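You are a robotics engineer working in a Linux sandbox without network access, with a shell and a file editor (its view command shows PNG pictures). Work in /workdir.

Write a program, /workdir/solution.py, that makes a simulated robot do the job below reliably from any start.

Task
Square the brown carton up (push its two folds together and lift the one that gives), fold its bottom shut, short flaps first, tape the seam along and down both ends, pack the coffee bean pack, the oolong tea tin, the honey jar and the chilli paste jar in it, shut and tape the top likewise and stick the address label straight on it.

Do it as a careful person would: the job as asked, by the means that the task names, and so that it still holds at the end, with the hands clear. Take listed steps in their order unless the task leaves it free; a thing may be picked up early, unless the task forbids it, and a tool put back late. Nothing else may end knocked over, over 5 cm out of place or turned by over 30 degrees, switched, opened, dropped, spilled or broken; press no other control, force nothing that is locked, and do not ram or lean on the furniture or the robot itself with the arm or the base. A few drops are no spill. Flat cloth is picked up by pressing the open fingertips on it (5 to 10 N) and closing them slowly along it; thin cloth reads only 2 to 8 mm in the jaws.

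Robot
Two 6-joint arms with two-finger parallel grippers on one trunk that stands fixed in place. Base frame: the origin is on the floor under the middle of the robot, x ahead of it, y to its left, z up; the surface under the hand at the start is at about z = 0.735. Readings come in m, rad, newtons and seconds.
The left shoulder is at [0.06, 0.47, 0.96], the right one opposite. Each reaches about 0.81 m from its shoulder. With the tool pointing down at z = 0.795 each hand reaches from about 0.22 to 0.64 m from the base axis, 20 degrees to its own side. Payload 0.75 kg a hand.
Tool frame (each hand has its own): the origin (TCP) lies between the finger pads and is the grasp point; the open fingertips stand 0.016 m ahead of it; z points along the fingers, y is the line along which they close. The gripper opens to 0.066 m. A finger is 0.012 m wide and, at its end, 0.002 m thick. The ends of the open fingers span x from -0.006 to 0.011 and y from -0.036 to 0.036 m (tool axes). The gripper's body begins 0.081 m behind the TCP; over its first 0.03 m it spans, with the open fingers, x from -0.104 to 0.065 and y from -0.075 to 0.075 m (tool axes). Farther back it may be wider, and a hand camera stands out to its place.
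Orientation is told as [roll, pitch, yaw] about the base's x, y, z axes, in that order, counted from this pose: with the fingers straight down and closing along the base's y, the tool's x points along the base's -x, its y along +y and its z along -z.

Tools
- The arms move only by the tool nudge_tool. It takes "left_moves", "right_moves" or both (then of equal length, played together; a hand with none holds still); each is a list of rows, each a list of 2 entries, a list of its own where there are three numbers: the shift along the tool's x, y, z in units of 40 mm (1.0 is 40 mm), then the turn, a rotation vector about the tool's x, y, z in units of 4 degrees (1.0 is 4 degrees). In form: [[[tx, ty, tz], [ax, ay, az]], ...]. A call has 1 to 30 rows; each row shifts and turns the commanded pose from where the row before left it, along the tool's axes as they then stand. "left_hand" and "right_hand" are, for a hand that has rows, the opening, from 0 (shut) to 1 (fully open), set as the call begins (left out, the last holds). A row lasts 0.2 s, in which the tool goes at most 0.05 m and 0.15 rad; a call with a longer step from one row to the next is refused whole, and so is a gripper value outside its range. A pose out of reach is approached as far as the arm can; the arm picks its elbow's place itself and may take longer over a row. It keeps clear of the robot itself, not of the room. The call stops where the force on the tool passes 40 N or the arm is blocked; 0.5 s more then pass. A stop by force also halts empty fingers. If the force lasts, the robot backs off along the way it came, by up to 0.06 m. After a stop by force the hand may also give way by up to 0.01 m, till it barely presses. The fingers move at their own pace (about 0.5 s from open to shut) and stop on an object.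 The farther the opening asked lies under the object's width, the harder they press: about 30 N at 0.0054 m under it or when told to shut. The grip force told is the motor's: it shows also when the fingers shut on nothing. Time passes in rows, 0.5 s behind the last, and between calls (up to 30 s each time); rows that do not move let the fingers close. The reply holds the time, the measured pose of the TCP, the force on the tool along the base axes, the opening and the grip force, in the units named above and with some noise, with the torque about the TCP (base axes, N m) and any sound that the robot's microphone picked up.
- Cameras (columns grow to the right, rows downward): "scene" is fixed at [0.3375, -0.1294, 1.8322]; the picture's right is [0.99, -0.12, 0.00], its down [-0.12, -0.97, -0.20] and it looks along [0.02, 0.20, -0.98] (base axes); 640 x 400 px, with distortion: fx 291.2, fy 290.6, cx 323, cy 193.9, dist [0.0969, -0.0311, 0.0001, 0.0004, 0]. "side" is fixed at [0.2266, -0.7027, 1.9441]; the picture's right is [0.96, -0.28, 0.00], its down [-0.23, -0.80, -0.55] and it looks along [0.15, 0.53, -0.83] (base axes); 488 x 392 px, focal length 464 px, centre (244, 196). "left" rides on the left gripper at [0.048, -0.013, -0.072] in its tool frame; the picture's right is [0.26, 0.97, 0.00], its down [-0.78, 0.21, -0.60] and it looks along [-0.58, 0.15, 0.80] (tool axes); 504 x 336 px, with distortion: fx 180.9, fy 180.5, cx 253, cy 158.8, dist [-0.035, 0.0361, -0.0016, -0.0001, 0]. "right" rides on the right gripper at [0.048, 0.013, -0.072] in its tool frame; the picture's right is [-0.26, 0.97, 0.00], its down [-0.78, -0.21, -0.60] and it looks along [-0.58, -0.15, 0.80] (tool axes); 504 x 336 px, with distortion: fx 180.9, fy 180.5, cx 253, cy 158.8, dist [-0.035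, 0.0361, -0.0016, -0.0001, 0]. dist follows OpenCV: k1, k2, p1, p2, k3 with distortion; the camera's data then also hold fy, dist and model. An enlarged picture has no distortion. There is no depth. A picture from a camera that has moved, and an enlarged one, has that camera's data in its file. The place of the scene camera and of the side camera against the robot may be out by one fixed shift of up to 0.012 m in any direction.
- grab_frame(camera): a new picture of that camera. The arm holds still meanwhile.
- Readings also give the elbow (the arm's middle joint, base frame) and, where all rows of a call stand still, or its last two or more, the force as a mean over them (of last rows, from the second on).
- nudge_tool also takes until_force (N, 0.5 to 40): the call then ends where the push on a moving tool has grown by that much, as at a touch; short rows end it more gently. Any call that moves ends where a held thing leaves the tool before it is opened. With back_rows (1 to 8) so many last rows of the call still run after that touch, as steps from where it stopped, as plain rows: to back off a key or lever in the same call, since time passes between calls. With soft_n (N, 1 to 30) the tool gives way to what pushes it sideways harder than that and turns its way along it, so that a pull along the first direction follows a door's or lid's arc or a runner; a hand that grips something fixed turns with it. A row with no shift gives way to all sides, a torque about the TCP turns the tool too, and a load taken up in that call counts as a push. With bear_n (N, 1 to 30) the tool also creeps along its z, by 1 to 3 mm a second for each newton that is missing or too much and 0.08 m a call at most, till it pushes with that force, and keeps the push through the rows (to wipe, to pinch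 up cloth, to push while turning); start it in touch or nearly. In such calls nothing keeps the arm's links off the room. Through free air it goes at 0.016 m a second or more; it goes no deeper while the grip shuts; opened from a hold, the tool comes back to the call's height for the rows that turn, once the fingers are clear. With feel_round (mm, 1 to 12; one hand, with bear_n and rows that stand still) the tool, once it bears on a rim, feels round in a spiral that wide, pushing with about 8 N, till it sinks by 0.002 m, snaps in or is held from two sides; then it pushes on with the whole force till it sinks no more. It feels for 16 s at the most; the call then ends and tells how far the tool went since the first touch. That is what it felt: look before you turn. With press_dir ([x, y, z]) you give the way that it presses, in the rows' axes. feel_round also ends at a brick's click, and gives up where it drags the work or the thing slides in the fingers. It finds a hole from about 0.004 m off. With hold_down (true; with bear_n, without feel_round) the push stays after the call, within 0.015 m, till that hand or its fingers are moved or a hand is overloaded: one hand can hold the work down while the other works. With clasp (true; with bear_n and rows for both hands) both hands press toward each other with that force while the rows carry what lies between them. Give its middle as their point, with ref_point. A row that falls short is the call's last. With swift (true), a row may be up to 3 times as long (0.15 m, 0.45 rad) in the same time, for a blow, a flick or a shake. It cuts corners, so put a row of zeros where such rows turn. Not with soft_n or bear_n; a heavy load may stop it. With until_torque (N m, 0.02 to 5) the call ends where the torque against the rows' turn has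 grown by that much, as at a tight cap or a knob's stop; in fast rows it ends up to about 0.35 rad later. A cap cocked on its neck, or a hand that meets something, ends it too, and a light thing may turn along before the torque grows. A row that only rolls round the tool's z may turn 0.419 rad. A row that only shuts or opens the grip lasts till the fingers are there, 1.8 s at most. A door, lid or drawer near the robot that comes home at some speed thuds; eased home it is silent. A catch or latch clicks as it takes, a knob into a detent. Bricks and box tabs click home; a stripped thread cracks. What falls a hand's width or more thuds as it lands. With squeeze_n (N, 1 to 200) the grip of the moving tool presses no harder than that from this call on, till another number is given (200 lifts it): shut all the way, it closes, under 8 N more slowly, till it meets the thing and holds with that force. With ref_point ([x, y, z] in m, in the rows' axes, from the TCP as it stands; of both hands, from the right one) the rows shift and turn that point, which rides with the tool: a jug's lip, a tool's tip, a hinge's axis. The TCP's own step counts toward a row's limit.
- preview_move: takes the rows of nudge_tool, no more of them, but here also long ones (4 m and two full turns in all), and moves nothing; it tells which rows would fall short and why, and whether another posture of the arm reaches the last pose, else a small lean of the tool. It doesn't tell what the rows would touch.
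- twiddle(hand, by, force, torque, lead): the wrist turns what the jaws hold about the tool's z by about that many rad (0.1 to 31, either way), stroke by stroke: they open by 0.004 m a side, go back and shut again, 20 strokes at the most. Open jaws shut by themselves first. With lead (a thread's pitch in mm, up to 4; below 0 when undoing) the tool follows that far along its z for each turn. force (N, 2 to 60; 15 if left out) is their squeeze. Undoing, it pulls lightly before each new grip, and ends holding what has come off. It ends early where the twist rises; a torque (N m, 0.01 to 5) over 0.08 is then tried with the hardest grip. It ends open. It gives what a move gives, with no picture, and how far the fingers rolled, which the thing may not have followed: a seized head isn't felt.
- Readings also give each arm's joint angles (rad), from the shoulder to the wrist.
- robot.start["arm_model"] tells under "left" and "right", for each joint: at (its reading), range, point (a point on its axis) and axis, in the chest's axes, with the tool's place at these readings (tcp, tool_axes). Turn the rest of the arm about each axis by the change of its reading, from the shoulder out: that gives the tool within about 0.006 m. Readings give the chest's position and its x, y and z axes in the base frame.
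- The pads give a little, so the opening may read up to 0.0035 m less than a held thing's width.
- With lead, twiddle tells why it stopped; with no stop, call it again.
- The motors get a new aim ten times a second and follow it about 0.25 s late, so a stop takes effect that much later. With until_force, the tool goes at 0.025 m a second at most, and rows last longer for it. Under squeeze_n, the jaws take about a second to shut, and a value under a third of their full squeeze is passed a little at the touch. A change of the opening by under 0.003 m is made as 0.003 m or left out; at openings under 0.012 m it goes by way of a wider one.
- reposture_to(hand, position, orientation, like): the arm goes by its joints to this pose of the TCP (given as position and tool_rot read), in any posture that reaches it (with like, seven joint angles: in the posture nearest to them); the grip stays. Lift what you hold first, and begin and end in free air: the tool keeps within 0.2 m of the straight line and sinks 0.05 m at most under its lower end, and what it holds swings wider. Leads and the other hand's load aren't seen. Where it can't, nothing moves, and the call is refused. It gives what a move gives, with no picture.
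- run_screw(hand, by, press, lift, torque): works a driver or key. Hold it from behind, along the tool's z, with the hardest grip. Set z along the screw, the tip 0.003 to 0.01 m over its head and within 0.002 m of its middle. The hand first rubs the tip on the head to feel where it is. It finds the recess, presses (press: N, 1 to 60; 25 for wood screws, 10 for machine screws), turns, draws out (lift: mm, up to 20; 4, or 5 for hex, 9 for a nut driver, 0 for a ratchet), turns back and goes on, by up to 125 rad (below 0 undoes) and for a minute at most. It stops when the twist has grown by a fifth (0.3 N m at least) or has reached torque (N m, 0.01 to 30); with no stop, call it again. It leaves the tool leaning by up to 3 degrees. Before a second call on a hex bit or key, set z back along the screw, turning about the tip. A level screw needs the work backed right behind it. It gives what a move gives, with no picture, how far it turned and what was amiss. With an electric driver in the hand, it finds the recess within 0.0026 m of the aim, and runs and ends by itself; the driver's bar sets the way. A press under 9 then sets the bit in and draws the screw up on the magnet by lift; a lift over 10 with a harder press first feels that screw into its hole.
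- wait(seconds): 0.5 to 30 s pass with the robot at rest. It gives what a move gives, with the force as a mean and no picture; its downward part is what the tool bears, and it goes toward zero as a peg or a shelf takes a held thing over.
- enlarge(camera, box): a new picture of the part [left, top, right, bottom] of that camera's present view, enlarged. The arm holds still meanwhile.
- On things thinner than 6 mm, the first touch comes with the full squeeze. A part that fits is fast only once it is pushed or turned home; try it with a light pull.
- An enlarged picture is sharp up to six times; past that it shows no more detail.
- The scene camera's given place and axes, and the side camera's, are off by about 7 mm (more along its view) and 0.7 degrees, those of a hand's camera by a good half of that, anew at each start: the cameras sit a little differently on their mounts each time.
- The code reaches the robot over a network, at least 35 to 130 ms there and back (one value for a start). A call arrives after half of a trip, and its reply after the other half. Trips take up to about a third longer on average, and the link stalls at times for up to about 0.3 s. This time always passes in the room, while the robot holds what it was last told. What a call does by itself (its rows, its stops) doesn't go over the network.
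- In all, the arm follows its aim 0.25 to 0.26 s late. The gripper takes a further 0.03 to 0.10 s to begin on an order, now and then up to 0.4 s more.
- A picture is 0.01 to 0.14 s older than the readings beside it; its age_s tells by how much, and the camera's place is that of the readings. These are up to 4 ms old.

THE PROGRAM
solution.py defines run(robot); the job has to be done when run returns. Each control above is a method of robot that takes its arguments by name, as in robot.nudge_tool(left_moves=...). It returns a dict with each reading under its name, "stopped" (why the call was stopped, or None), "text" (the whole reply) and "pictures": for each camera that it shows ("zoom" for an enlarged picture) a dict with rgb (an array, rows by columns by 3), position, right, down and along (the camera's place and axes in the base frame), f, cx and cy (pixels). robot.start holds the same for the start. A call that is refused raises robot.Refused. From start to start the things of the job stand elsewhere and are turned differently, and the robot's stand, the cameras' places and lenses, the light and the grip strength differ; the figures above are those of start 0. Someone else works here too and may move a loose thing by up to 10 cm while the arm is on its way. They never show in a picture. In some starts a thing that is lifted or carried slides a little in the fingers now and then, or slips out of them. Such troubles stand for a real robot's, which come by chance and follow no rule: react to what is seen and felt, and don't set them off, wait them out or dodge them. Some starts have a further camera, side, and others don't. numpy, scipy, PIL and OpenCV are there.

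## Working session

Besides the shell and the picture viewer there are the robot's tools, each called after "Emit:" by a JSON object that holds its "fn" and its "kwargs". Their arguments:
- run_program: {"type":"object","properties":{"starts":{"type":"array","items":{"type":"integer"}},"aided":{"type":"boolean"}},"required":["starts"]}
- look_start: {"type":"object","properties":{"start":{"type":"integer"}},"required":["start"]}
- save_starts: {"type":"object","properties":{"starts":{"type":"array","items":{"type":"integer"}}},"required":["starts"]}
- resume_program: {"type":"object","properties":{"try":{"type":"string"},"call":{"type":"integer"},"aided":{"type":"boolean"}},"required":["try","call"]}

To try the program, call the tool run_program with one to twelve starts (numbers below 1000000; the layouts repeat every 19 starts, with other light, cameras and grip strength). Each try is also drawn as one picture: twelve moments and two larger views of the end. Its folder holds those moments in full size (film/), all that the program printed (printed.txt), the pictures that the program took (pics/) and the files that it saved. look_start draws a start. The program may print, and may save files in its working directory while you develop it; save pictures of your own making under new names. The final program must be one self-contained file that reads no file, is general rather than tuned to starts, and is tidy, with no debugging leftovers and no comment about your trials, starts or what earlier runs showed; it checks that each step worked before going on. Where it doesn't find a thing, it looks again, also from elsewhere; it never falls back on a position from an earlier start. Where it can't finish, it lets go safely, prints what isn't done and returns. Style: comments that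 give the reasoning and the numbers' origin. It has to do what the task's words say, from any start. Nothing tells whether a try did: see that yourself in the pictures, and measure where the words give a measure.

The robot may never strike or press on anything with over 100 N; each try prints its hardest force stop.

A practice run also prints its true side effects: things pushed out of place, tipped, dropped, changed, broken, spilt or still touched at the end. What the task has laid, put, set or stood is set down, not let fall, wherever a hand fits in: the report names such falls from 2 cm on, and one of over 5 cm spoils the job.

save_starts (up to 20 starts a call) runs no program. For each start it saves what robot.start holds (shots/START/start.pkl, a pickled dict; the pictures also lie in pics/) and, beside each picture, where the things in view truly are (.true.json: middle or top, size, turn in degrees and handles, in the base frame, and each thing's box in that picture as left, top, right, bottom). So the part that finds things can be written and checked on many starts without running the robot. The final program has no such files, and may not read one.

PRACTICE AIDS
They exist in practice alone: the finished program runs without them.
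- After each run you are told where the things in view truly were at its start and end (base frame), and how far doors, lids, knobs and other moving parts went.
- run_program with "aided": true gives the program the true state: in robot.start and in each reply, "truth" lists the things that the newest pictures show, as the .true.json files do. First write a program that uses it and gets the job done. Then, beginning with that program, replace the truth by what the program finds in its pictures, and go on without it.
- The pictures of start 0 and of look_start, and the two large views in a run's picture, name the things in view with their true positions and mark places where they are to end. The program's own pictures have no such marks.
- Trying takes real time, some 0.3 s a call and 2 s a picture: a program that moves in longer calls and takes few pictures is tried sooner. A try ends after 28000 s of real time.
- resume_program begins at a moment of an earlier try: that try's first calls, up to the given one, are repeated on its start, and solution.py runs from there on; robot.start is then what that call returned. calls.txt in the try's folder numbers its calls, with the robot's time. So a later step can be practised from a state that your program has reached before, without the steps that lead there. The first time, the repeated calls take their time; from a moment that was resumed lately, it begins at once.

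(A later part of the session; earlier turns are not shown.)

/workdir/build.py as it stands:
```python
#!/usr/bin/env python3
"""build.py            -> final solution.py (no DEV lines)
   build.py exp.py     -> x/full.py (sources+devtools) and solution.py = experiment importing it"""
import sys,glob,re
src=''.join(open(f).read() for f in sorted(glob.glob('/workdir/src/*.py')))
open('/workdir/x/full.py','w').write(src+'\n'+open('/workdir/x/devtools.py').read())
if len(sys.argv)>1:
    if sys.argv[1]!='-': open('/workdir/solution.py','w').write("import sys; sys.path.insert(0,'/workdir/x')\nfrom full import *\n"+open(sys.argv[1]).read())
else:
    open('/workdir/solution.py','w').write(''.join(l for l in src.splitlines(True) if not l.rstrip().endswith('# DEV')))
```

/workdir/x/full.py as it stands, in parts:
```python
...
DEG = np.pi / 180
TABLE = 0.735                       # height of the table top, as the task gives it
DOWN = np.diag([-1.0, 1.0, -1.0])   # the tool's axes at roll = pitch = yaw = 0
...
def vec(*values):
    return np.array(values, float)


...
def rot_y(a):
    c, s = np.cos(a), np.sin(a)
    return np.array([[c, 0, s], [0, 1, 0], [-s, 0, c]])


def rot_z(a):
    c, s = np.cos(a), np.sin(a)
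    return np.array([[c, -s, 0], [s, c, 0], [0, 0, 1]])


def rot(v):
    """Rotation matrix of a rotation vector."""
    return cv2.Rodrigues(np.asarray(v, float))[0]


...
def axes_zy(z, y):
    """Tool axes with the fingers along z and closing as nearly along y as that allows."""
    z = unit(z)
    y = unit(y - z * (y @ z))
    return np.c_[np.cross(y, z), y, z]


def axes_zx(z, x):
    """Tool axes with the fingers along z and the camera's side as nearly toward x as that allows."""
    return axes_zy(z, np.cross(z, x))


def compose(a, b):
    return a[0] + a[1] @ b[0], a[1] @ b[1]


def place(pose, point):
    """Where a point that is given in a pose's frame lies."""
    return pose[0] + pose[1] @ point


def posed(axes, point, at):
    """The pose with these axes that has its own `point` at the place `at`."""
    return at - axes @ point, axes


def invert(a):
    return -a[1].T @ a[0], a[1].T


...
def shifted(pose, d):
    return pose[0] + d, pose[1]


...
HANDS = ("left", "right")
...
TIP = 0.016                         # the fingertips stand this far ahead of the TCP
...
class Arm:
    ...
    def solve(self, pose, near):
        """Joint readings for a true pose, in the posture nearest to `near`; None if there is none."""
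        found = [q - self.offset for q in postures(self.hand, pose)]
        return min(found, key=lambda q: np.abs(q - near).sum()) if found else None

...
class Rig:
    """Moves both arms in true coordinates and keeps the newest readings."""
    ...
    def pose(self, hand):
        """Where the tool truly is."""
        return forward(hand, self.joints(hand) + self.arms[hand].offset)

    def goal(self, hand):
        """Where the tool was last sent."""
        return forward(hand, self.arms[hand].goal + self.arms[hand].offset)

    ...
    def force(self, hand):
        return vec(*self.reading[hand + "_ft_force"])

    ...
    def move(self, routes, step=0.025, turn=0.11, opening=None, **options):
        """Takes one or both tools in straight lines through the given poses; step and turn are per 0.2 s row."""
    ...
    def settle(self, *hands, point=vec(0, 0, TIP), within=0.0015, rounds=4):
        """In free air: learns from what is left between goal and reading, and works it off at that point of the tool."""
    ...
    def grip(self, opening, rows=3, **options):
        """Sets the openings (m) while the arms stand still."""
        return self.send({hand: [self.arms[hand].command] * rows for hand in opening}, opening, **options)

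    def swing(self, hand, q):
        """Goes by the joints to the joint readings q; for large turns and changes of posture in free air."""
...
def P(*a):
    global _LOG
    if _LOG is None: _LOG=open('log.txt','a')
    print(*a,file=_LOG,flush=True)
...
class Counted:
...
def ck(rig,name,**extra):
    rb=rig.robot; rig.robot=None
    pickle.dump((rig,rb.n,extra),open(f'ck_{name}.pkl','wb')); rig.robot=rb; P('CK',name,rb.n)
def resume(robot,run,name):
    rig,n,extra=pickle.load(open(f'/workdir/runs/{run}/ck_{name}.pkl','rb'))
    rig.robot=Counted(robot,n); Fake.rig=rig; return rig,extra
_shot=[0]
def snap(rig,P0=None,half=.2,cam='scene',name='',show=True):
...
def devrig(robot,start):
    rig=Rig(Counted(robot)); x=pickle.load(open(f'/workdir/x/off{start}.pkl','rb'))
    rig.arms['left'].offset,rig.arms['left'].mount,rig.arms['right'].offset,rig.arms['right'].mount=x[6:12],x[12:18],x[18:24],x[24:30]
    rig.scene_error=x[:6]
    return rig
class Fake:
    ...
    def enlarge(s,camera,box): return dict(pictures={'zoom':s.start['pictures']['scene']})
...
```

View /workdir/v/m.png

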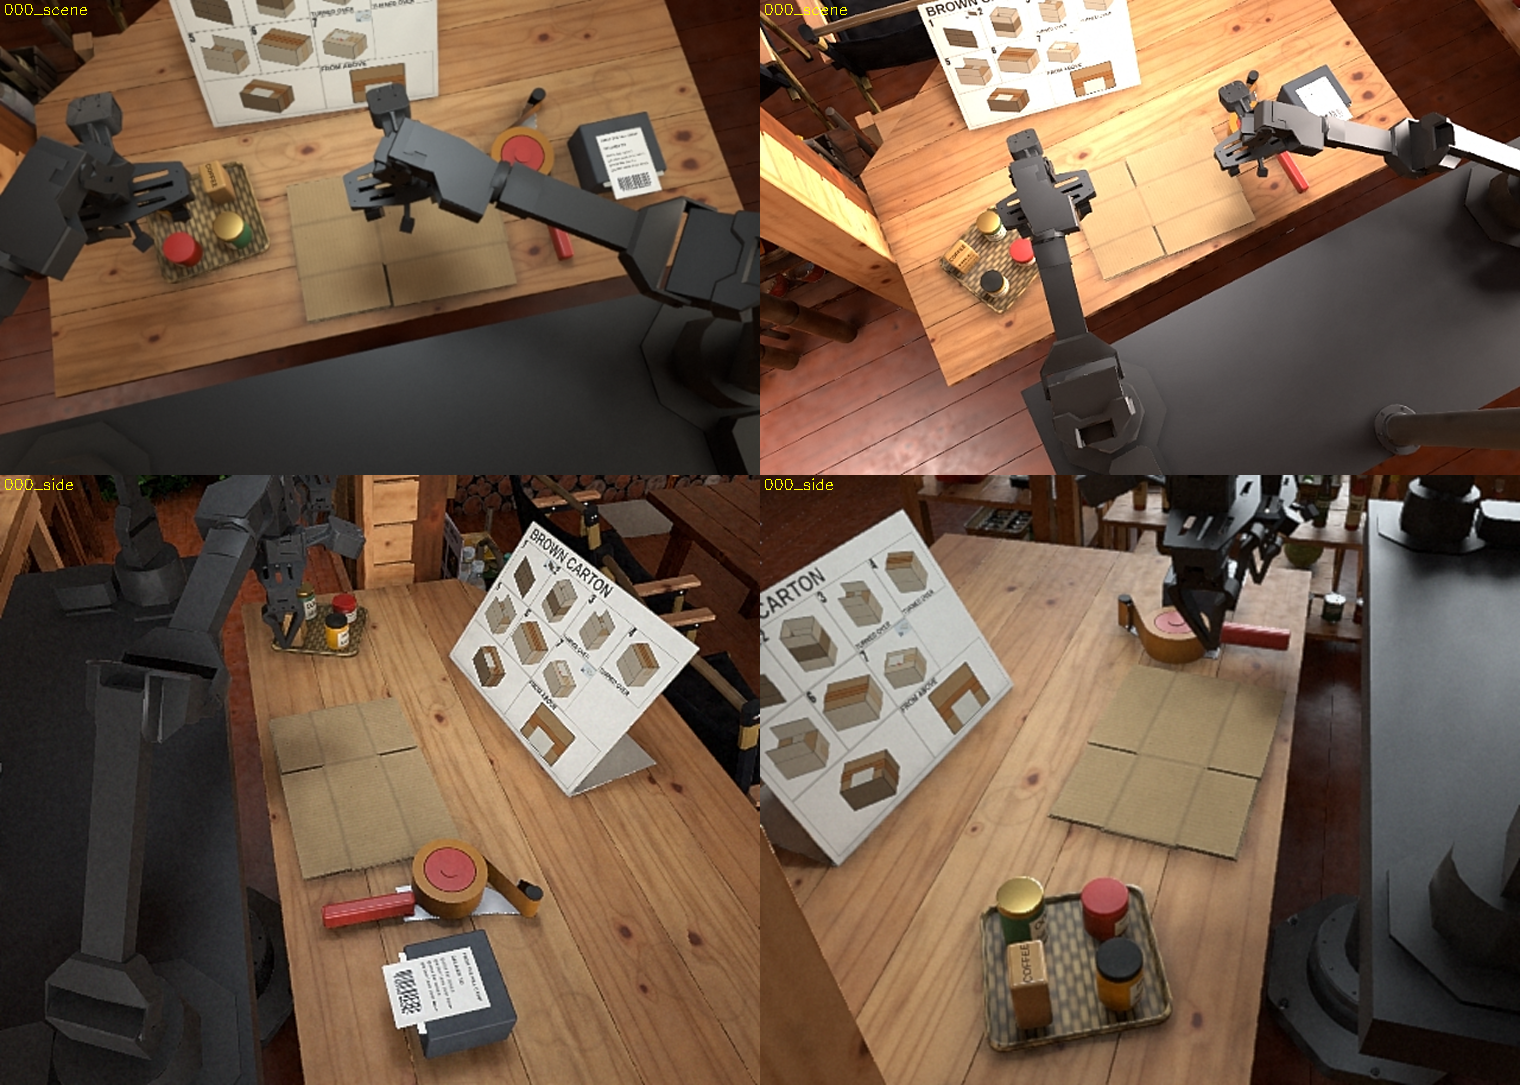

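```bash
cd /workdir; cat > e1.py <<'EOF'
import full
def run(robot):
    rig=devrig(robot,7)
    g=rig.robot.truth['red tape gun']; Rg=rot_z(g['yaw']*DEG); G=(vec(*g['centre'])-Rg@vec(-.036,-.0095,0),Rg)
    grasp=(vec(-.085,-.026,.008),DOWN)
    def gun(): 
        g=rig.robot.truth['red tape gun']; p=compose(rig.pose('right'),invert(grasp))
        P('   GUN',g['centre'],g['yaw'],g['tilt'],g['foot_top_z'],g.get('handles'),'pred',place(p,vec(-.036,-.0095,0)),place(p,vec(-.128,-.026,0)),'T',rig.reading['right_ft_torque'])
    H=compose(G,grasp)
    rig.swing('right',rig.arms['right'].solve(shifted(H,Z*.1),rig.arms['right'].goal)); rig.settle('right')
    rig.move({'right':shifted(H,Z*.03)},opening={'right':.05}); rig.settle('right'); rig.move({'right':H},step=.01); rig.settle('right'); gun()
    rig.grip({'right':0},rows=5); gun(); ck(rig,'gun',G=G)
    rig.move({'right':shifted(H,Z*.02)},step=.006); snap(rig,G[0],.2,'side'); gun()
    rig.move({'right':shifted(H,Z*.2)},step=.015); rig.settle('right'); snap(rig,G[0]+Z*.2,.2,'side'); gun()
    rig.move({'right':shifted(H,Z*.23)},step=.015); rig.move({'right':shifted(H,Z*.2)},step=.015)
    ROL=vec(.1055,-.0612,0)
    def gp(at,hd,lean):
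        t=rot_z(hd*DEG)@X; u=-Z*np.cos(lean*DEG)-t*np.sin(lean*DEG); w=np.cross(Z,t)
        return compose(posed(np.c_[u,np.cross(w,u),w],ROL,at),grasp)
    A=vec(.46,-.06,TABLE+.15)
    rig.move({'right':[gp(A,145,0)]},step=.015,turn=.08); rig.settle('right'); snap(rig,A+Z*.1,.2,'side'); gun(); snap(rig,cam='right'); snap(rig,A+Z*.1,.2)
    ck(rig,'up',G=G)
EOF
./build.py e1.py; ./dry 7 12 | grep -E "FAIL|ok|Err|LONG"
```

```text
dry ok, rows 65
```

Emit:
{"fn": "run_program", "kwargs": {"starts": [7], "aided": true}}

```text
start 7: the program ran to its end; ended at 23 s after 18 calls; force stops 0; side effects: pc gun is still touched; picture: runs/020_start7/film.png
truly, at the start (base frame, m): brown carton middle [0.361, 0.13, 0.737], turned -91.0 degrees; coffee bean pack middle [0.369, 0.528, 0.779], turned -28.0 degrees; brown carton inside top [0.316, 0.131, 0.813], turned -91.0 degrees; oolong tea tin middle [0.449, 0.486, 0.776], turned -28.0 degrees; honey jar middle [0.327, 0.449, 0.771], turned -28.0 degrees; chilli paste jar middle [0.406, 0.406, 0.765], turned -28.0 degrees; address label middle [0.394, -0.356, 0.81], turned -90.0 degrees; label feeder middle [0.42, -0.356, 0.772], turned -90.0 degrees; red tape gun middle [0.419, -0.195, 0.764], turned 4.0 degrees; flat produce tray middle [0.388, 0.467, 0.742], turned -28.0 degrees; brown carton left bottom flap middle [0.276, 0.166, 0.743], turned to 0.0 degrees (shut 90.0, open 0.0); brown carton left wall middle [0.361, 0.165, 0.743], turned to 2.0 degrees (shut 90.0, open 0.0); brown carton front bottom flap middle [0.272, 0.131, 0.737], turned to 0.0 degrees (shut 90.0, open 0.0)
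truly, at the end (base frame, m): brown carton middle [0.361, 0.13, 0.737], turned -91.0 degrees; coffee bean pack middle [0.369, 0.528, 0.779], turned -28.0 degrees; brown carton inside top [0.316, 0.131, 0.813], turned -91.0 degrees; oolong tea tin middle [0.449, 0.486, 0.776], turned -28.0 degrees; honey jar middle [0.327, 0.449, 0.771], turned -28.0 degrees; chilli paste jar middle [0.406, 0.406, 0.765], turned -28.0 degrees; address label middle [0.394, -0.356, 0.81], turned -90.0 degrees; red tape gun middle [0.515, -0.059, 1.02], turned 56.0 degrees; brown carton back top flap middle [0.446, -0.022, 0.746], turned to 0.0 degrees (shut 90.0, open 0.0); brown carton back wall middle [0.357, -0.02, 0.746], turned to 178.0 degrees (shut 90.0, open 0.0); brown carton back bottom flap middle [0.268, -0.018, 0.746], turned to 0.0 degrees (shut 90.0, open 0.0); flat produce tray middle [0.388, 0.467, 0.742], turned -28.0 degrees; brown carton front top flap middle [0.449, 0.128, 0.737], turned to 0.0 degrees (shut 90.0, open 0.0); label feeder middle [0.42, -0.356, 0.772], turned -90.0 degrees; brown carton left bottom flap middle [0.276, 0.166, 0.743], turned to 0.0 degrees (shut 90.0, open 0.0); brown carton left top flap middle [0.446, 0.163, 0.743], turned to 0.0 degrees (shut 90.0, open 0.0)
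truly, parts that move: brown carton left bottom flap turns from 90 (shut) to 0 (open) degrees: 0 at the start, 0 to 0 on the way, 0 at the end; brown carton left wall turns from 90 (shut) to 0 (open) degrees: 2 at the start, 2 to 2 on the way, 2 at the end; brown carton front bottom flap turns from 90 (shut) to 0 (open) degrees: 0 at the start, 0 to 0 on the way, 0 at the end; brown carton right wall turns from 90 (shut) to 0 (open) degrees: 2 at the start, 2 to 2 on the way, 2 at the end; brown carton back wall turns from 90 (shut) to 0 (open) degrees: 178 at the start, 178 to 178 on the way, 178 at the end; brown carton back top flap turns from 90 (shut) to 0 (open) degrees: 0 at the start, 0 to 0 on the way, 0 at the end; brown carton back bottom flap turns from 90 (shut) to 0 (open) degrees: 0 at the start, 0 to 0 on the way, 0 at the end; brown carton front top flap turns from 90 (shut) to 0 (open) degrees: 0 at the start, 0 to 0 on the way, 0 at the end
```

```bash
cd /workdir; C=170 G='GUN|CK|!!|#(9|1[0-9]) ' ./L
```

```text
/workdir/runs/020_start7
   GUN [0.419, -0.195, 0.764] 4.0 0 [0.735, 0.793] [[0.327, -0.218, 0.764]] pred [ 0.4183 -0.1949  0.7637] [ 0.3277 -0.2178  0.7635] T [-0.07, 0.08, 0.02]
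   GUN [0.419, -0.196, 0.764] 4.0 0 [0.735, 0.793] [[0.327, -0.22, 0.764]] pred [ 0.4178 -0.1954  0.7622] [ 0.3271 -0.2182  0.7623] T [0.1, 0.14, 0.04]
CK gun 5
   GUN [0.419, -0.196, 0.776] 4.0 5 [0.733, 0.819] [[0.327, -0.22, 0.785]] pred [ 0.4172 -0.1953  0.7797] [ 0.3267 -0.2187  0.7806] T [-0.05, 0.11, 0.02]
#9 t=12.4 r [ 0.371 -0.215  0.972] e[ 0  0 -1] r[-0.2  0.2  0.1] F[ 3.9  2.3 -3.8] w0.0218 28.1 q[ 0.7   0.18  1.64 -0.06  1.39  0.59]
   GUN [0.394, -0.199, 0.905] 4.0 58 [0.76, 1.05] [[0.345, -0.219, 0.984]] pred [ 0.419  -0.1951  0.9631] [ 0.3285 -0.2182  0.9635] T [-0.16, 0.25, 0.01]
#11 t=13.4 r [ 0.371 -0.215  1.002] e[ 1  0 -1] r[ 0.1 -0.  -0.1] F[-0.2  0.7 -7.1] w0.0218 28.3 q[ 0.7   0.16  1.57 -0.06  1.48  0.59]
#12 t=14.6 r [ 0.371 -0.215  0.972] e[ 0 -1  1] r[ 0.1 -0.  -0.4] F[-1.2  0.5 -2.3] w0.0218 28.1 q[ 0.7   0.17  1.65 -0.06  1.39  0.59]
#13 t=21.1 r [ 0.484 -0.087  1.076] e[ -7  -9 -12] r[-6.5 -2.6  6. ] F[-0.2 -1.  -2.6] w0.0218 28.0 q[0.58 0.22 1.92 2.22 0.75 0.57]
#14 t=22.1 r [ 0.484 -0.087  1.076] e[-1 -2 -7] r[-1.  1. -0.] F[-2.7 -1.7 -3.6] w0.0218 28.0 q[0.63 0.23 1.93 2.49 0.71 0.47]
#15 t=23.1 r [ 0.484 -0.087  1.076] e[ 0  0 -1] r[ 0.1  0.5 -0.1] F[-2.5 -1.9 -4.7] w0.0218 27.9 q[0.63 0.24 1.92 2.5  0.72 0.46]
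   GUN [0.515, -0.059, 1.02] 56.0 128 [0.881, 1.159] [[0.468, -0.097, 1.093]] pred [ 0.5022 -0.0894  1.0252] [ 0.4895 -0.08    1.1173] T [-0.2, 0.26, -0.08]
CK up 18
```

View /workdir/v/m.png

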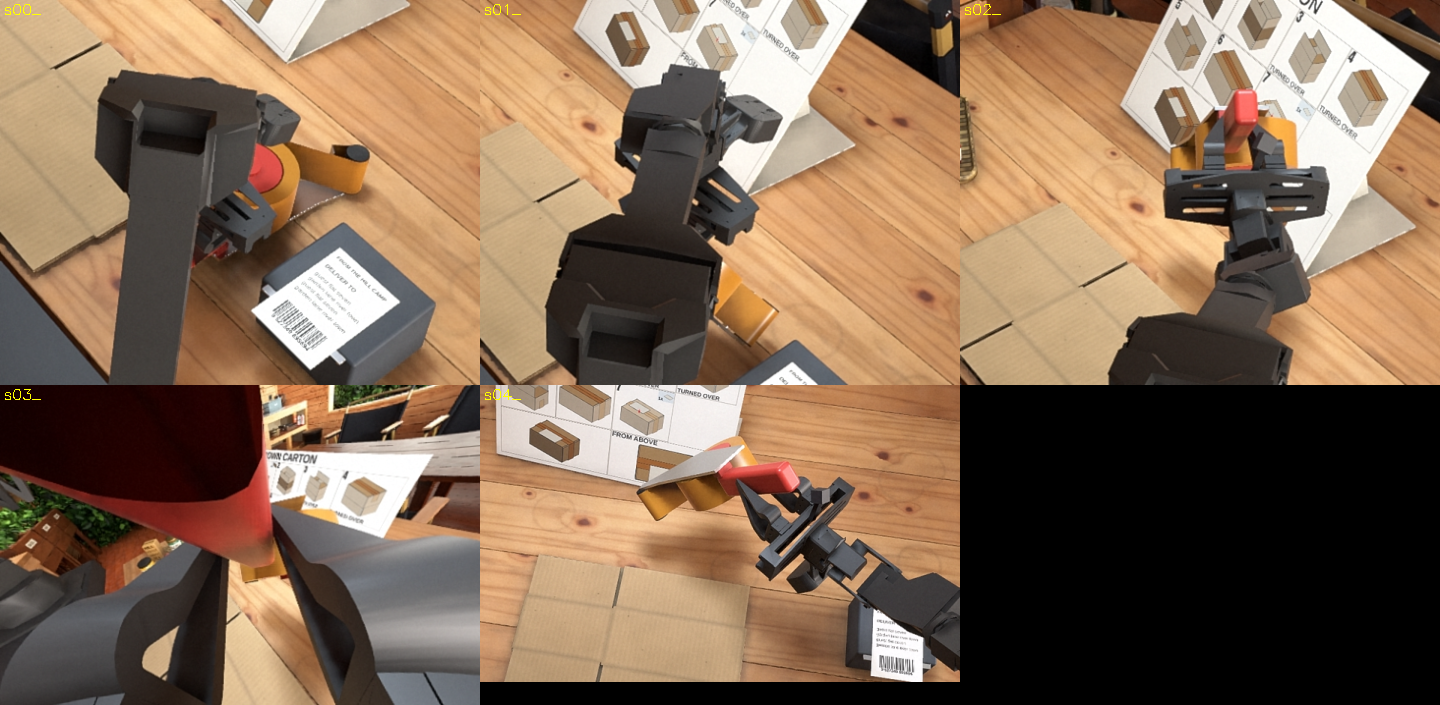

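```bash
cd /workdir
cp e1.py x/e_gun.py; cat > e1.py <<'EOF'
import full
def run(robot):
    rig,k=resume(robot,'020_start7','up'); full.log_move=lambda *a:None
    ROL=vec(.1055,-.0612,0)
    def gpose():
        g=rig.robot.truth['red tape gun']; return g
    grasp=(vec(-.085,-.026,-.008),rot_y(-38*DEG)@DOWN); grasp=posed(grasp[1],vec(0,0,TIP),grasp[0])
    def gun(tag=''):
        g=rig.robot.truth['red tape gun']; p=compose(rig.pose('right'),invert(grasp)); extra=[l for l in rig.reading['text'].split('\n') if not l.startswith(('time','left_','right_','chest'))]
        P(tag,g['centre'],g['tilt'],g['foot_top_z'][0],'dc',np.round((g['centre']-place(p,vec(-.036,-.0095,0)))*1e3),'dh',np.round((g['handles'][0]-place(p,vec(-.128,-.026,0)))*1e3),'rol',place(p,ROL),'F',rig.force('right'),extra)
    def gp(at,hd,lean):
        t=rot_z(hd*DEG)@X; u=-Z*np.cos(lean*DEG)-t*np.sin(lean*DEG); w=np.cross(Z,t)
        return compose(posed(np.c_[u,np.cross(w,u),w],ROL,at),grasp)
    t=rot_z(145*DEG)@X; A=vec(.445,-.085,.747+.012)
    RL=axes_zx(vec(0,-.5,-.87),Y)
    rig.swing('left',rig.arms['left'].solve(posed(RL,vec(0,0,TIP),vec(.42,.17,.82)),rig.arms['left'].goal)); rig.settle('left')
    rig.move({'left':posed(RL,vec(0,0,TIP),vec(.42,.17,.744))},step=.01); P(rig.force('left'))
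    rig.move({'right':gp(A+Z*.03,145,0)},step=.015,turn=.08); rig.settle('right'); gun('hover')
    def look():
        z=rig.robot.enlarge(camera='left',box=[130,0,374,170])['pictures']['zoom']; cv2.imwrite(f's{full._shot[0]:02d}.png',z['rgb'][:,:,::-1]); full._shot[0]+=1
    look(); ck(rig,'hover')
    rig.move({'right':gp(A-Z*.004,145,0)},step=.005); gun('press'); look()
    rig.move({'right':gp(A-Z*.004+t*.04,145,0)},step=.005); gun('roll'); look()
    rig.move({'right':gp(A-Z*.004+t*.08,145,0)},step=.005); gun('roll'); ck(rig,'rolled')
    rig.move({'right':gp(A+Z*.03+t*.11,145,0)},step=.005); gun('lift'); look(); snap(rig,A,.12,show=False)
    rig.move({'right':gp(A+Z*.002+t*.13,145,-30)},step=.005,turn=.05); gun('back30'); look()
    rig.move({'right':gp(A+Z*.003+t*.13,145,-58)},step=.005,turn=.05); gun('back58'); look()
    rig.move({'right':gp(A+Z*.06+t*.16,145,-45)},step=.005,turn=.05); gun('away'); look(); snap(rig,A,.12,show=False)
    P([(n,t) for n,t in rig.robot.truth.items() if 'tape' in n])
EOF
./build.py e1.py; ./dry 7 12 | grep -E "FAIL|ok|Err|LONG"
```

```text
dry ok, rows 115
```

Emit:
{"fn": "resume_program", "kwargs": {"try": "020_start7", "call": 18, "aided": true}}

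```text
start 7: the program ran to its end; ended at 57 s after 22 calls; force stops 0; side effects: pc carton left is still touched; pc gun is still touched; picture: runs/021_start7/film.png
truly, at the start (base frame, m): brown carton middle [0.361, 0.13, 0.737], turned -91.0 degrees; coffee bean pack middle [0.369, 0.528, 0.779], turned -28.0 degrees; brown carton inside top [0.316, 0.131, 0.813], turned -91.0 degrees; oolong tea tin middle [0.449, 0.486, 0.776], turned -28.0 degrees; honey jar middle [0.327, 0.449, 0.771], turned -28.0 degrees; chilli paste jar middle [0.406, 0.406, 0.765], turned -28.0 degrees; address label middle [0.394, -0.356, 0.81], turned -90.0 degrees; label feeder middle [0.42, -0.356, 0.772], turned -90.0 degrees; red tape gun middle [0.419, -0.195, 0.764], turned 4.0 degrees; flat produce tray middle [0.388, 0.467, 0.742], turned -28.0 degrees; brown carton left bottom flap middle [0.276, 0.166, 0.743], turned to 0.0 degrees (shut 90.0, open 0.0); brown carton left wall middle [0.361, 0.165, 0.743], turned to 2.0 degrees (shut 90.0, open 0.0); brown carton front bottom flap middle [0.272, 0.131, 0.737], turned to 0.0 degrees (shut 90.0, open 0.0)
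truly, at the end (base frame, m): brown carton middle [0.365, 0.126, 0.737], turned -92.0 degrees; coffee bean pack middle [0.369, 0.528, 0.779], turned -28.0 degrees; brown carton inside top [0.32, 0.128, 0.813], turned -92.0 degrees; oolong tea tin middle [0.449, 0.486, 0.776], turned -28.0 degrees; honey jar middle [0.327, 0.449, 0.771], turned -28.0 degrees; chilli paste jar middle [0.406, 0.406, 0.765], turned -28.0 degrees; address label middle [0.394, -0.356, 0.81], turned -90.0 degrees; brown carton left top flap middle [0.451, 0.159, 0.743], turned to 0.2 degrees (shut 90.0, open 0.0); brown carton left wall middle [0.366, 0.162, 0.743], turned to 2.0 degrees (shut 90.0, open 0.0); brown carton front top flap middle [0.453, 0.124, 0.737], turned to 0.1 degrees (shut 90.0, open 0.0); red tape gun middle [0.407, -0.072, 0.872], turned 145.0 degrees; brown carton left bottom flap middle [0.281, 0.164, 0.743], turned to 0.0 degrees (shut 90.0, open 0.0); brown carton front bottom flap middle [0.276, 0.129, 0.737], turned to 0.0 degrees (shut 90.0, open 0.0); brown carton back top flap middle [0.449, -0.026, 0.746], turned to 0.4 degrees (shut 90.0, open 0.0); brown carton back wall middle [0.36, -0.023, 0.746], turned to 178.0 degrees (shut 90.0, open 0.0); brown carton back bottom flap middle [0.271, -0.021, 0.746], turned to 0.0 degrees (shut 90.0, open 0.0)
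truly, parts that move: brown carton left bottom flap turns from 90 (shut) to 0 (open) degrees: 0 at the start, 0 to 0 on the way, 0 at the end; brown carton left wall turns from 90 (shut) to 0 (open) degrees: 2 at the start, 2 to 2 on the way, 2 at the end; brown carton front bottom flap turns from 90 (shut) to 0 (open) degrees: 0 at the start, 0 to 0 on the way, 0 at the end; brown carton right wall turns from 90 (shut) to 0 (open) degrees: 2 at the start, 2 to 2 on the way, 2 at the end; brown carton back wall turns from 90 (shut) to 0 (open) degrees: 178 at the start, 178 to 178 on the way, 178 at the end; brown carton back top flap turns from 90 (shut) to 0 (open) degrees: 0 at the start, 0 to 0.5 on the way, 0.4 at the end; brown carton back bottom flap turns from 90 (shut) to 0 (open) degrees: 0 at the start, 0 to 0 on the way, 0 at the end; brown carton front top flap turns from 90 (shut) to 0 (open) degrees: 0 at the start, 0 to 0.1 on the way, 0.1 at the end
```

```bash
cd /workdir; C=260 ./L 3 500
```

```text
/workdir/runs/021_start7
[-3.9  2.7  9.3]
hover [0.477, -0.118, 0.916] 90 0.762 dc [-11.  -3. -14.] dh [-11.  -4. -13.] rol [ 0.446  -0.0861  0.7884] F [-0.4 -0.5 -5.8] ["right joints allow a turn about the tool's z of: [0.873, -5.061]"]
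CK hover 25
press [0.48, -0.116, 0.9] 91 0.745 dc [-13.  -4. -15.] dh [-11.  -3. -13.] rol [ 0.454  -0.0775  0.774 ] F [ 1.7 -0.5  9. ] ["right joints allow a turn about the tool's z of: [1.222, -4.887]"]
roll [0.446, -0.093, 0.9] 90 0.745 dc [-12.  -4. -14.] dh [-10.  -2. -12.] rol [ 0.4188 -0.0553  0.7726] F [3.9 1.5 2.5] ["right joints allow a turn about the tool's z of: [1.047, -5.061]"]
roll [0.412, -0.068, 0.9] 91 0.745 dc [-13.  -3. -14.] dh [-11.  -2. -12.] rol [ 0.3848 -0.0305  0.7724] F [3.3 2.1 2.6] ["right joints allow a turn about the tool's z of: [0.873, -5.236]"]
CK rolled 30
lift [0.383, -0.054, 0.916] 88 0.76 dc [-14.  -2. -13.] dh [-11.  -1. -11.] rol [ 0.3532 -0.0221  0.7881] F [ 0.7 -0.4 -7.3] ["right joints allow a turn about the tool's z of: [0.175, -5.934]"]
back30 [0.416, -0.074, 0.854] 89 0.69 dc [-18.  -0. -13.] dh [-16.   2. -11.] rol [ 0.3405 -0.0052  0.7712] F [-3.5 -1.1  1.4] ["right joints allow a turn about the tool's z of: [1.222, -4.712]"]
back58 [0.444, -0.089, 0.823] 90 0.707 dc [-30.   2.  -1.] dh [-17.   4. -10.] rol [ 0.3565 -0.0014  0.7958] F [-0.9 -3.5 16.4] ["right joints allow a turn about the tool's z of: [1.047, -4.887]"]
away [0.407, -0.072, 0.872] 90 0.718 dc [-19.   1.  -9.] dh [-17.   0.  -8.] rol [0.3137 0.003  0.8147] F [ 4.1  1.3 -6. ] ["right joints allow a turn about the tool's z of: [1.047, -4.887]"]
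[('red tape gun', {'name': 'red tape gun', 'centre': [0.407, -0.072, 0.872], 'size': [0.307, 0.125, 0.058], 'yaw': 145.0, 'tilt': 90, 'foot_top_z': [0.718, 1.025], 'handles': [[0.451, -0.102, 0.951]]})]
```

View /workdir/v/m.png

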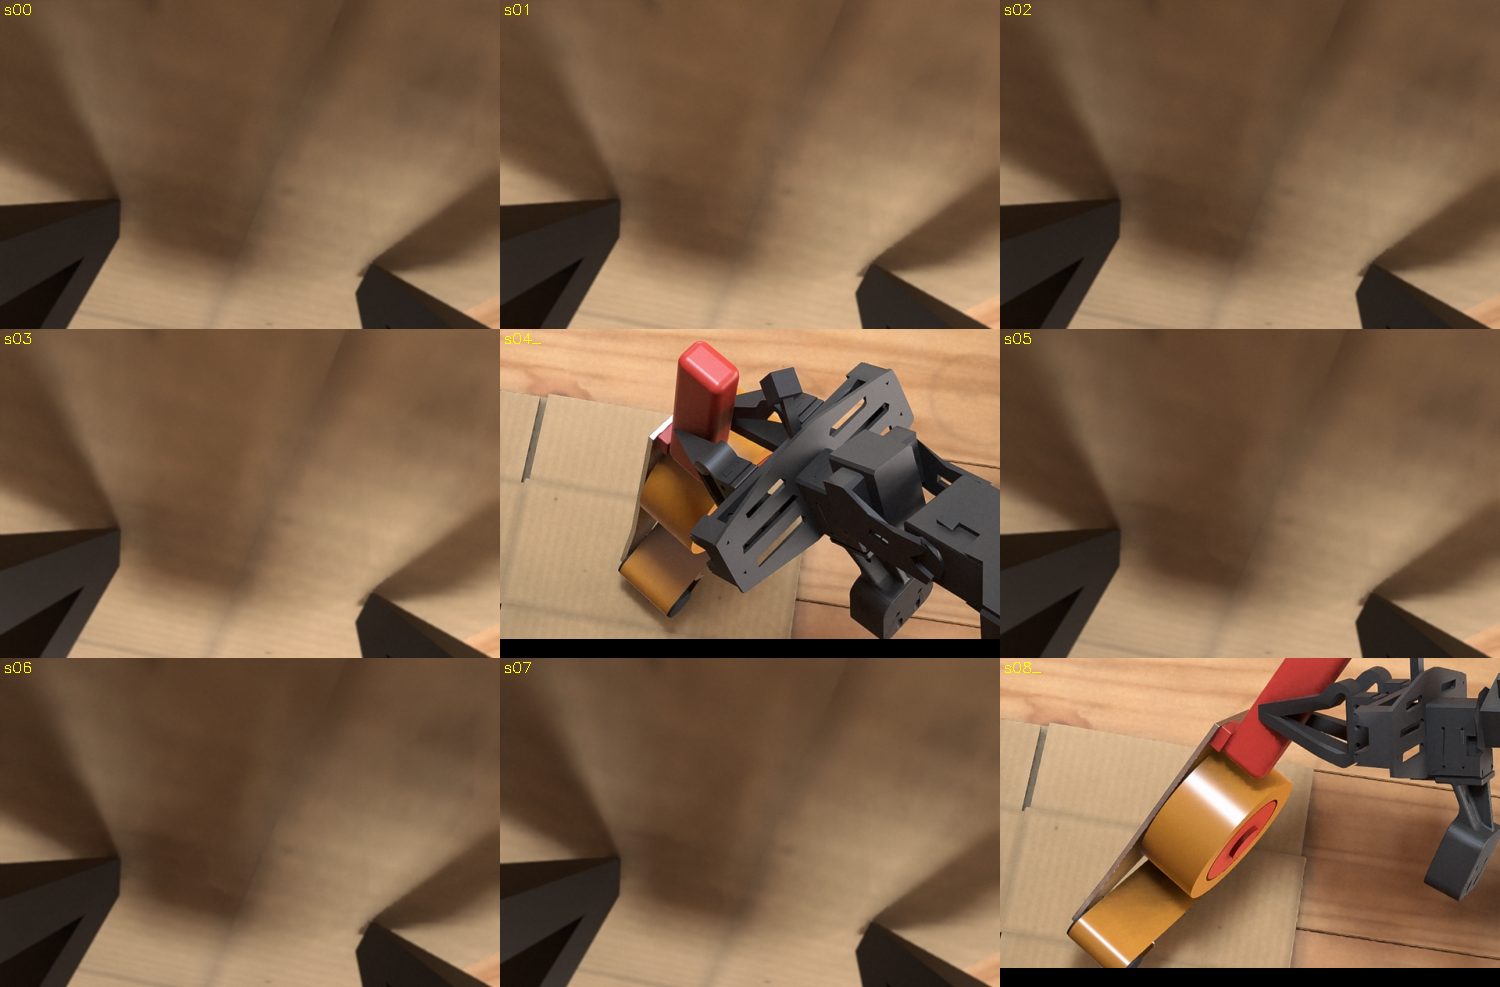

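```bash
cd /workdir; python3 - <<'EOF'
import cv2
im=cv2.imread('runs/021_start7/film.png'); print(im.shape)
import glob
fs=sorted(glob.glob('runs/021_start7/film/*.png')); print([f.split('/')[-1] for f in fs], cv2.imread(fs[0]).shape)
EOF
cat > e1.py <<'EOF'
import full
def run(robot):
    rig=Rig(Counted(robot)); full.log_move=lambda *a:None
    p=rig.goal('right'); rig.move({'right':[shifted(p,Z*.06),shifted(p,Z*.12+vec(.02,-.14,0))]},step=.01)
    snap(rig,vec(.42,-.05,.75),.15,show=False);snap(rig,vec(.42,-.05,.75),.15,'side',show=False)
EOF
./build.py e1.py; tail -2 runs/021_start7/calls.txt | cut -c1-100
```

```text
(1000, 1280, 3)
['00_0s.png', '01_5s.png', '02_11s.png', '03_21s.png', '04_27s.png', '05_32s.png', '06_32s.png', '07_38s.png', '08_43s.png', '09_52s.png', '10_57s.png', '11_57s.png'] (400, 640, 3)
39 57.3 s enlarge
40 57.4 s enlarge
```

Emit:
{"fn": "resume_program", "kwargs": {"try": "021_start7", "call": 40, "aided": true}}

```text
start 7: the program ran to its end; ended at 63 s after 5 calls; force stops 0; side effects: pc carton left is still touched; pc gun is still touched; picture: runs/022_start7/film.png
truly, at the start (base frame, m): brown carton middle [0.361, 0.13, 0.737], turned -91.0 degrees; coffee bean pack middle [0.369, 0.528, 0.779], turned -28.0 degrees; brown carton inside top [0.316, 0.131, 0.813], turned -91.0 degrees; oolong tea tin middle [0.449, 0.486, 0.776], turned -28.0 degrees; honey jar middle [0.327, 0.449, 0.771], turned -28.0 degrees; chilli paste jar middle [0.406, 0.406, 0.765], turned -28.0 degrees; address label middle [0.394, -0.356, 0.81], turned -90.0 degrees; label feeder middle [0.42, -0.356, 0.772], turned -90.0 degrees; red tape gun middle [0.419, -0.195, 0.764], turned 4.0 degrees; flat produce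 tray middle [0.388, 0.467, 0.742], turned -28.0 degrees; brown carton left bottom flap middle [0.276, 0.166, 0.743], turned to 0.0 degrees (shut 90.0, open 0.0); brown carton left wall middle [0.361, 0.165, 0.743], turned to 2.0 degrees (shut 90.0, open 0.0); brown carton front bottom flap middle [0.272, 0.131, 0.737], turned to 0.0 degrees (shut 90.0, open 0.0)
truly, at the end (base frame, m): brown carton middle [0.365, 0.126, 0.737], turned -92.0 degrees; coffee bean pack middle [0.369, 0.528, 0.779], turned -28.0 degrees; brown carton inside top [0.32, 0.128, 0.813], turned -92.0 degrees; oolong tea tin middle [0.449, 0.486, 0.776], turned -28.0 degrees; honey jar middle [0.327, 0.449, 0.771], turned -28.0 degrees; chilli paste jar middle [0.406, 0.406, 0.765], turned -28.0 degrees; address label middle [0.394, -0.356, 0.81], turned -90.0 degrees; brown carton left top flap middle [0.451, 0.159, 0.743], turned to 0.2 degrees (shut 90.0, open 0.0); brown carton left wall middle [0.366, 0.161, 0.743], turned to 2.0 degrees (shut 90.0, open 0.0); brown carton front top flap middle [0.454, 0.123, 0.737], turned to 0.1 degrees (shut 90.0, open 0.0); red tape gun middle [0.423, -0.211, 1.012], turned 142.0 degrees; brown carton left bottom flap middle [0.281, 0.164, 0.743], turned to 0.0 degrees (shut 90.0, open 0.0); brown carton front bottom flap middle [0.276, 0.129, 0.737], turned to 0.0 degrees (shut 90.0, open 0.0); brown carton back top flap middle [0.449, -0.026, 0.746], turned to 0.4 degrees (shut 90.0, open 0.0); brown carton back wall middle [0.36, -0.024, 0.746], turned to 178.0 degrees (shut 90.0, open 0.0); brown carton right wall middle [0.359, -0.059, 0.739], turned to 2.0 degrees (shut 90.0, open 0.0)
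truly, parts that move: brown carton left bottom flap turns from 90 (shut) to 0 (open) degrees: 0 at the start, 0 to 0 on the way, 0 at the end; brown carton left wall turns from 90 (shut) to 0 (open) degrees: 2 at the start, 2 to 2 on the way, 2 at the end; brown carton front bottom flap turns from 90 (shut) to 0 (open) degrees: 0 at the start, 0 to 0 on the way, 0 at the end; brown carton back top flap turns from 90 (shut) to 0 (open) degrees: 0 at the start, 0 to 0.5 on the way, 0.4 at the end; brown carton back wall turns from 90 (shut) to 0 (open) degrees: 178 at the start, 178 to 178 on the way, 178 at the end; brown carton back bottom flap turns from 90 (shut) to 0 (open) degrees: 0 at the start, 0 to 0 on the way, 0 at the end; brown carton front top flap turns from 90 (shut) to 0 (open) degrees: 0 at the start, 0 to 0.1 on the way, 0.1 at the end; brown carton left top flap turns from 90 (shut) to 0 (open) degrees: 0 at the start, 0 to 0.3 on the way, 0.2 at the end
```

```bash
cd /workdir; ./L 2 600
```

```text
/workdir/runs/022_start7grep: /workdir/runs/022_start7/log.txt: No such file or directory
```

View /workdir/v/m.png

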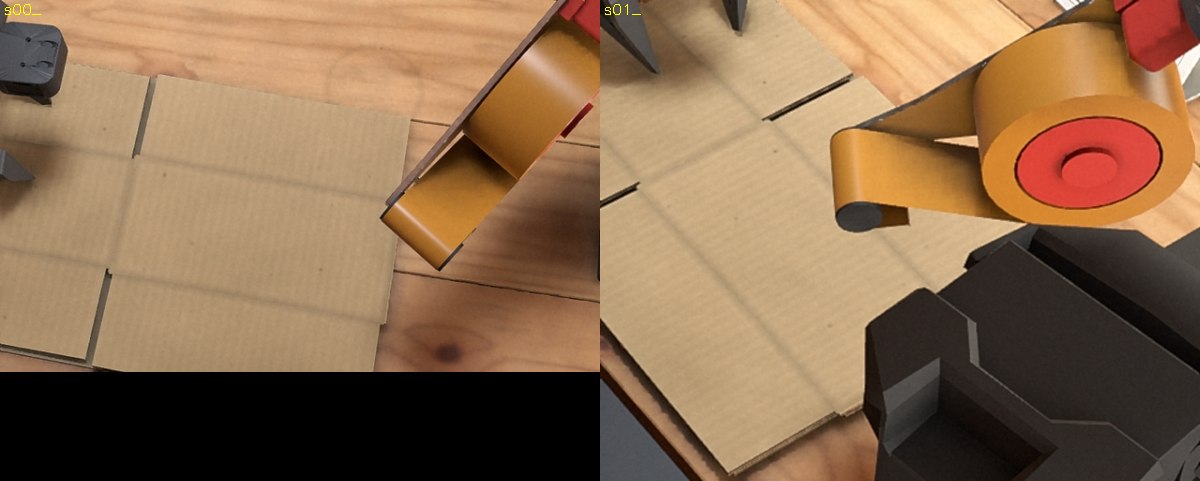

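```bash
cd /workdir; cat > e1.py <<'EOF'
import full
def run(robot):
    rig=devrig(robot,7); full.log_move=lambda *a:None
    c=rig.robot.truth['brown carton'];e1=rot_z(c['yaw']*DEG)@X; e2=np.cross(Z,e1); O=vec(*c['centre'][:2],TABLE)-e1*.11
    M=O+e1*.2+Z*.1+e2*.03
    CL=vec(-.005,.033,TIP); CR=vec(0,-.033,TIP)
    COR=np.array([[x,y,TIP] for x in(-.006,.007) for y in(-.035,-.033,.033,.035)])
    def RR(p,t,pitch=0):
        return posed(rot(e1*pitch*DEG)@axes_zx(-Z*np.cos(t*DEG)-e1*np.sin(t*DEG),-e2),CR,p)
    def RL(p,t=28,psi=45,lean=0):
        n=rot_z(-psi*DEG)@e1
        R=rot(-e2*lean*DEG)@axes_zy(-Z*np.cos(t*DEG)+n*np.sin(t*DEG),-n)
        return posed(R,CL,p-Z*((COR-CL)@R[2]).min())
    def tips():
        a=place(rig.pose('left'),CL)-O;b=place(rig.pose('right'),CR)-O
        return np.round([a@e1*1e3,a[2]*1e3,b@e1*1e3,b[2]*1e3],1),rig.force('left'),rig.force('right')
    def show(tag):
        T=rig.robot.truth;c=T['brown carton'];P('  ',tag,*tips(),T['left wall']['now'],c['foot_top_z'],c['centre'],c['yaw'],c['tilt'],rig.reading['stopped'])
        return T['left wall']['now']
    for h,p in (('left',RL(O-e1*.012+Z*.1)),('right',RR(O+e1*.38+Z*.1,15))):
        rig.swing(h,rig.arms[h].solve(p,rig.arms[h].goal)); rig.settle(h)
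    rig.move({'left':RL(O-e1*.008+Z*.015),'right':RR(O+e1*.376+Z*.015,15)}); rig.settle(*HANDS)
    rig.move({'left':RL(O-e1*.006-Z*.002),'right':RR(O+e1*.375-Z*.002,15)},step=.005); show('touch')
    z0=place(rig.pose('right'),CR)[2]-TABLE; zl=place(rig.pose('left'),CL)[2]-TABLE
    rig.move({'left':RL(O-e1*.004+Z*(zl+.001)),'right':RR(O+e1*.373+Z*(z0+.0082),15)},step=.005); rig.settle('right',point=CR,within=vec(.002,.0015,.0007),rounds=8)
    show('down')
    def at(th,s,dx,dl,dr,lz,tl=(),tr=(15,)):
        return RL(O+e2*dx+e1*(s+dl)+Z*lz,*tl),RR(O+e2*dx+e1*(s+.22)+Z*.0035+(e1*np.cos(th*DEG)+Z*np.sin(th*DEG))*(.15-dr),*tr)
    lz=zl+.001
    rig.move({'left':at(2,.003,0,.008,0,lz)[0]},step=.004); show('push')
    for a in ((2,.003,0,.012,.008,lz),(7,.003,0,.013,.012,lz),(12,0.003,0,.012,.013,lz),(20,0.003,0,.009,.011,.003),(30,.02,.01,.006,.008,.004,(28,65,5)),(45,.05,.025,.004,.007,.004,(22,85,18),(15,5)),(60,.08,.045,.002,.006,.004,(10,90,28),(15,12)),(75,.1,.045,0,.005,.004,(0,90,35),(15,20)),(84,.1,.045,-.001,.004,.004,(0,90,40),(12,25))):
        l,r=at(*a); rig.move({'left':l,'right':r},step=.006); th=show(a[:2])
        if a[0]==20 and th<8 and not os.environ.get('DRY'): return
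    snap(rig,M,cam='side'); ck(rig,'open',O=O,e1=e1)
    l,r=at(86,.1,.045,-.001,.003,.004,(0,90,40),(3,25)); rig.move({'right':r},step=.004,turn=.04); show('press')
    rig.move({'left':[shifted(l,-e1*.02),shifted(l,-e1*.04+Z*.15)]},step=.015); show('left away')
    snap(rig,M,cam='side'); ck(rig,'held',O=O,e1=e1)
    P(*[(n,t.get('centre'),t.get('pivot')) for n,t in rig.robot.truth.items() if 'now' in t],sep='\n')
EOF
./build.py e1.py; ./dry 7 12 | grep -E "FAIL|ok|Err|LONG"
```

```text
    f=full.Fake(7); runpy.run_path('/workdir/solution.py')['run'](f); print('dry ok, rows',f.rows)
TypeError: P() got an unexpected keyword argument 'sep'
```

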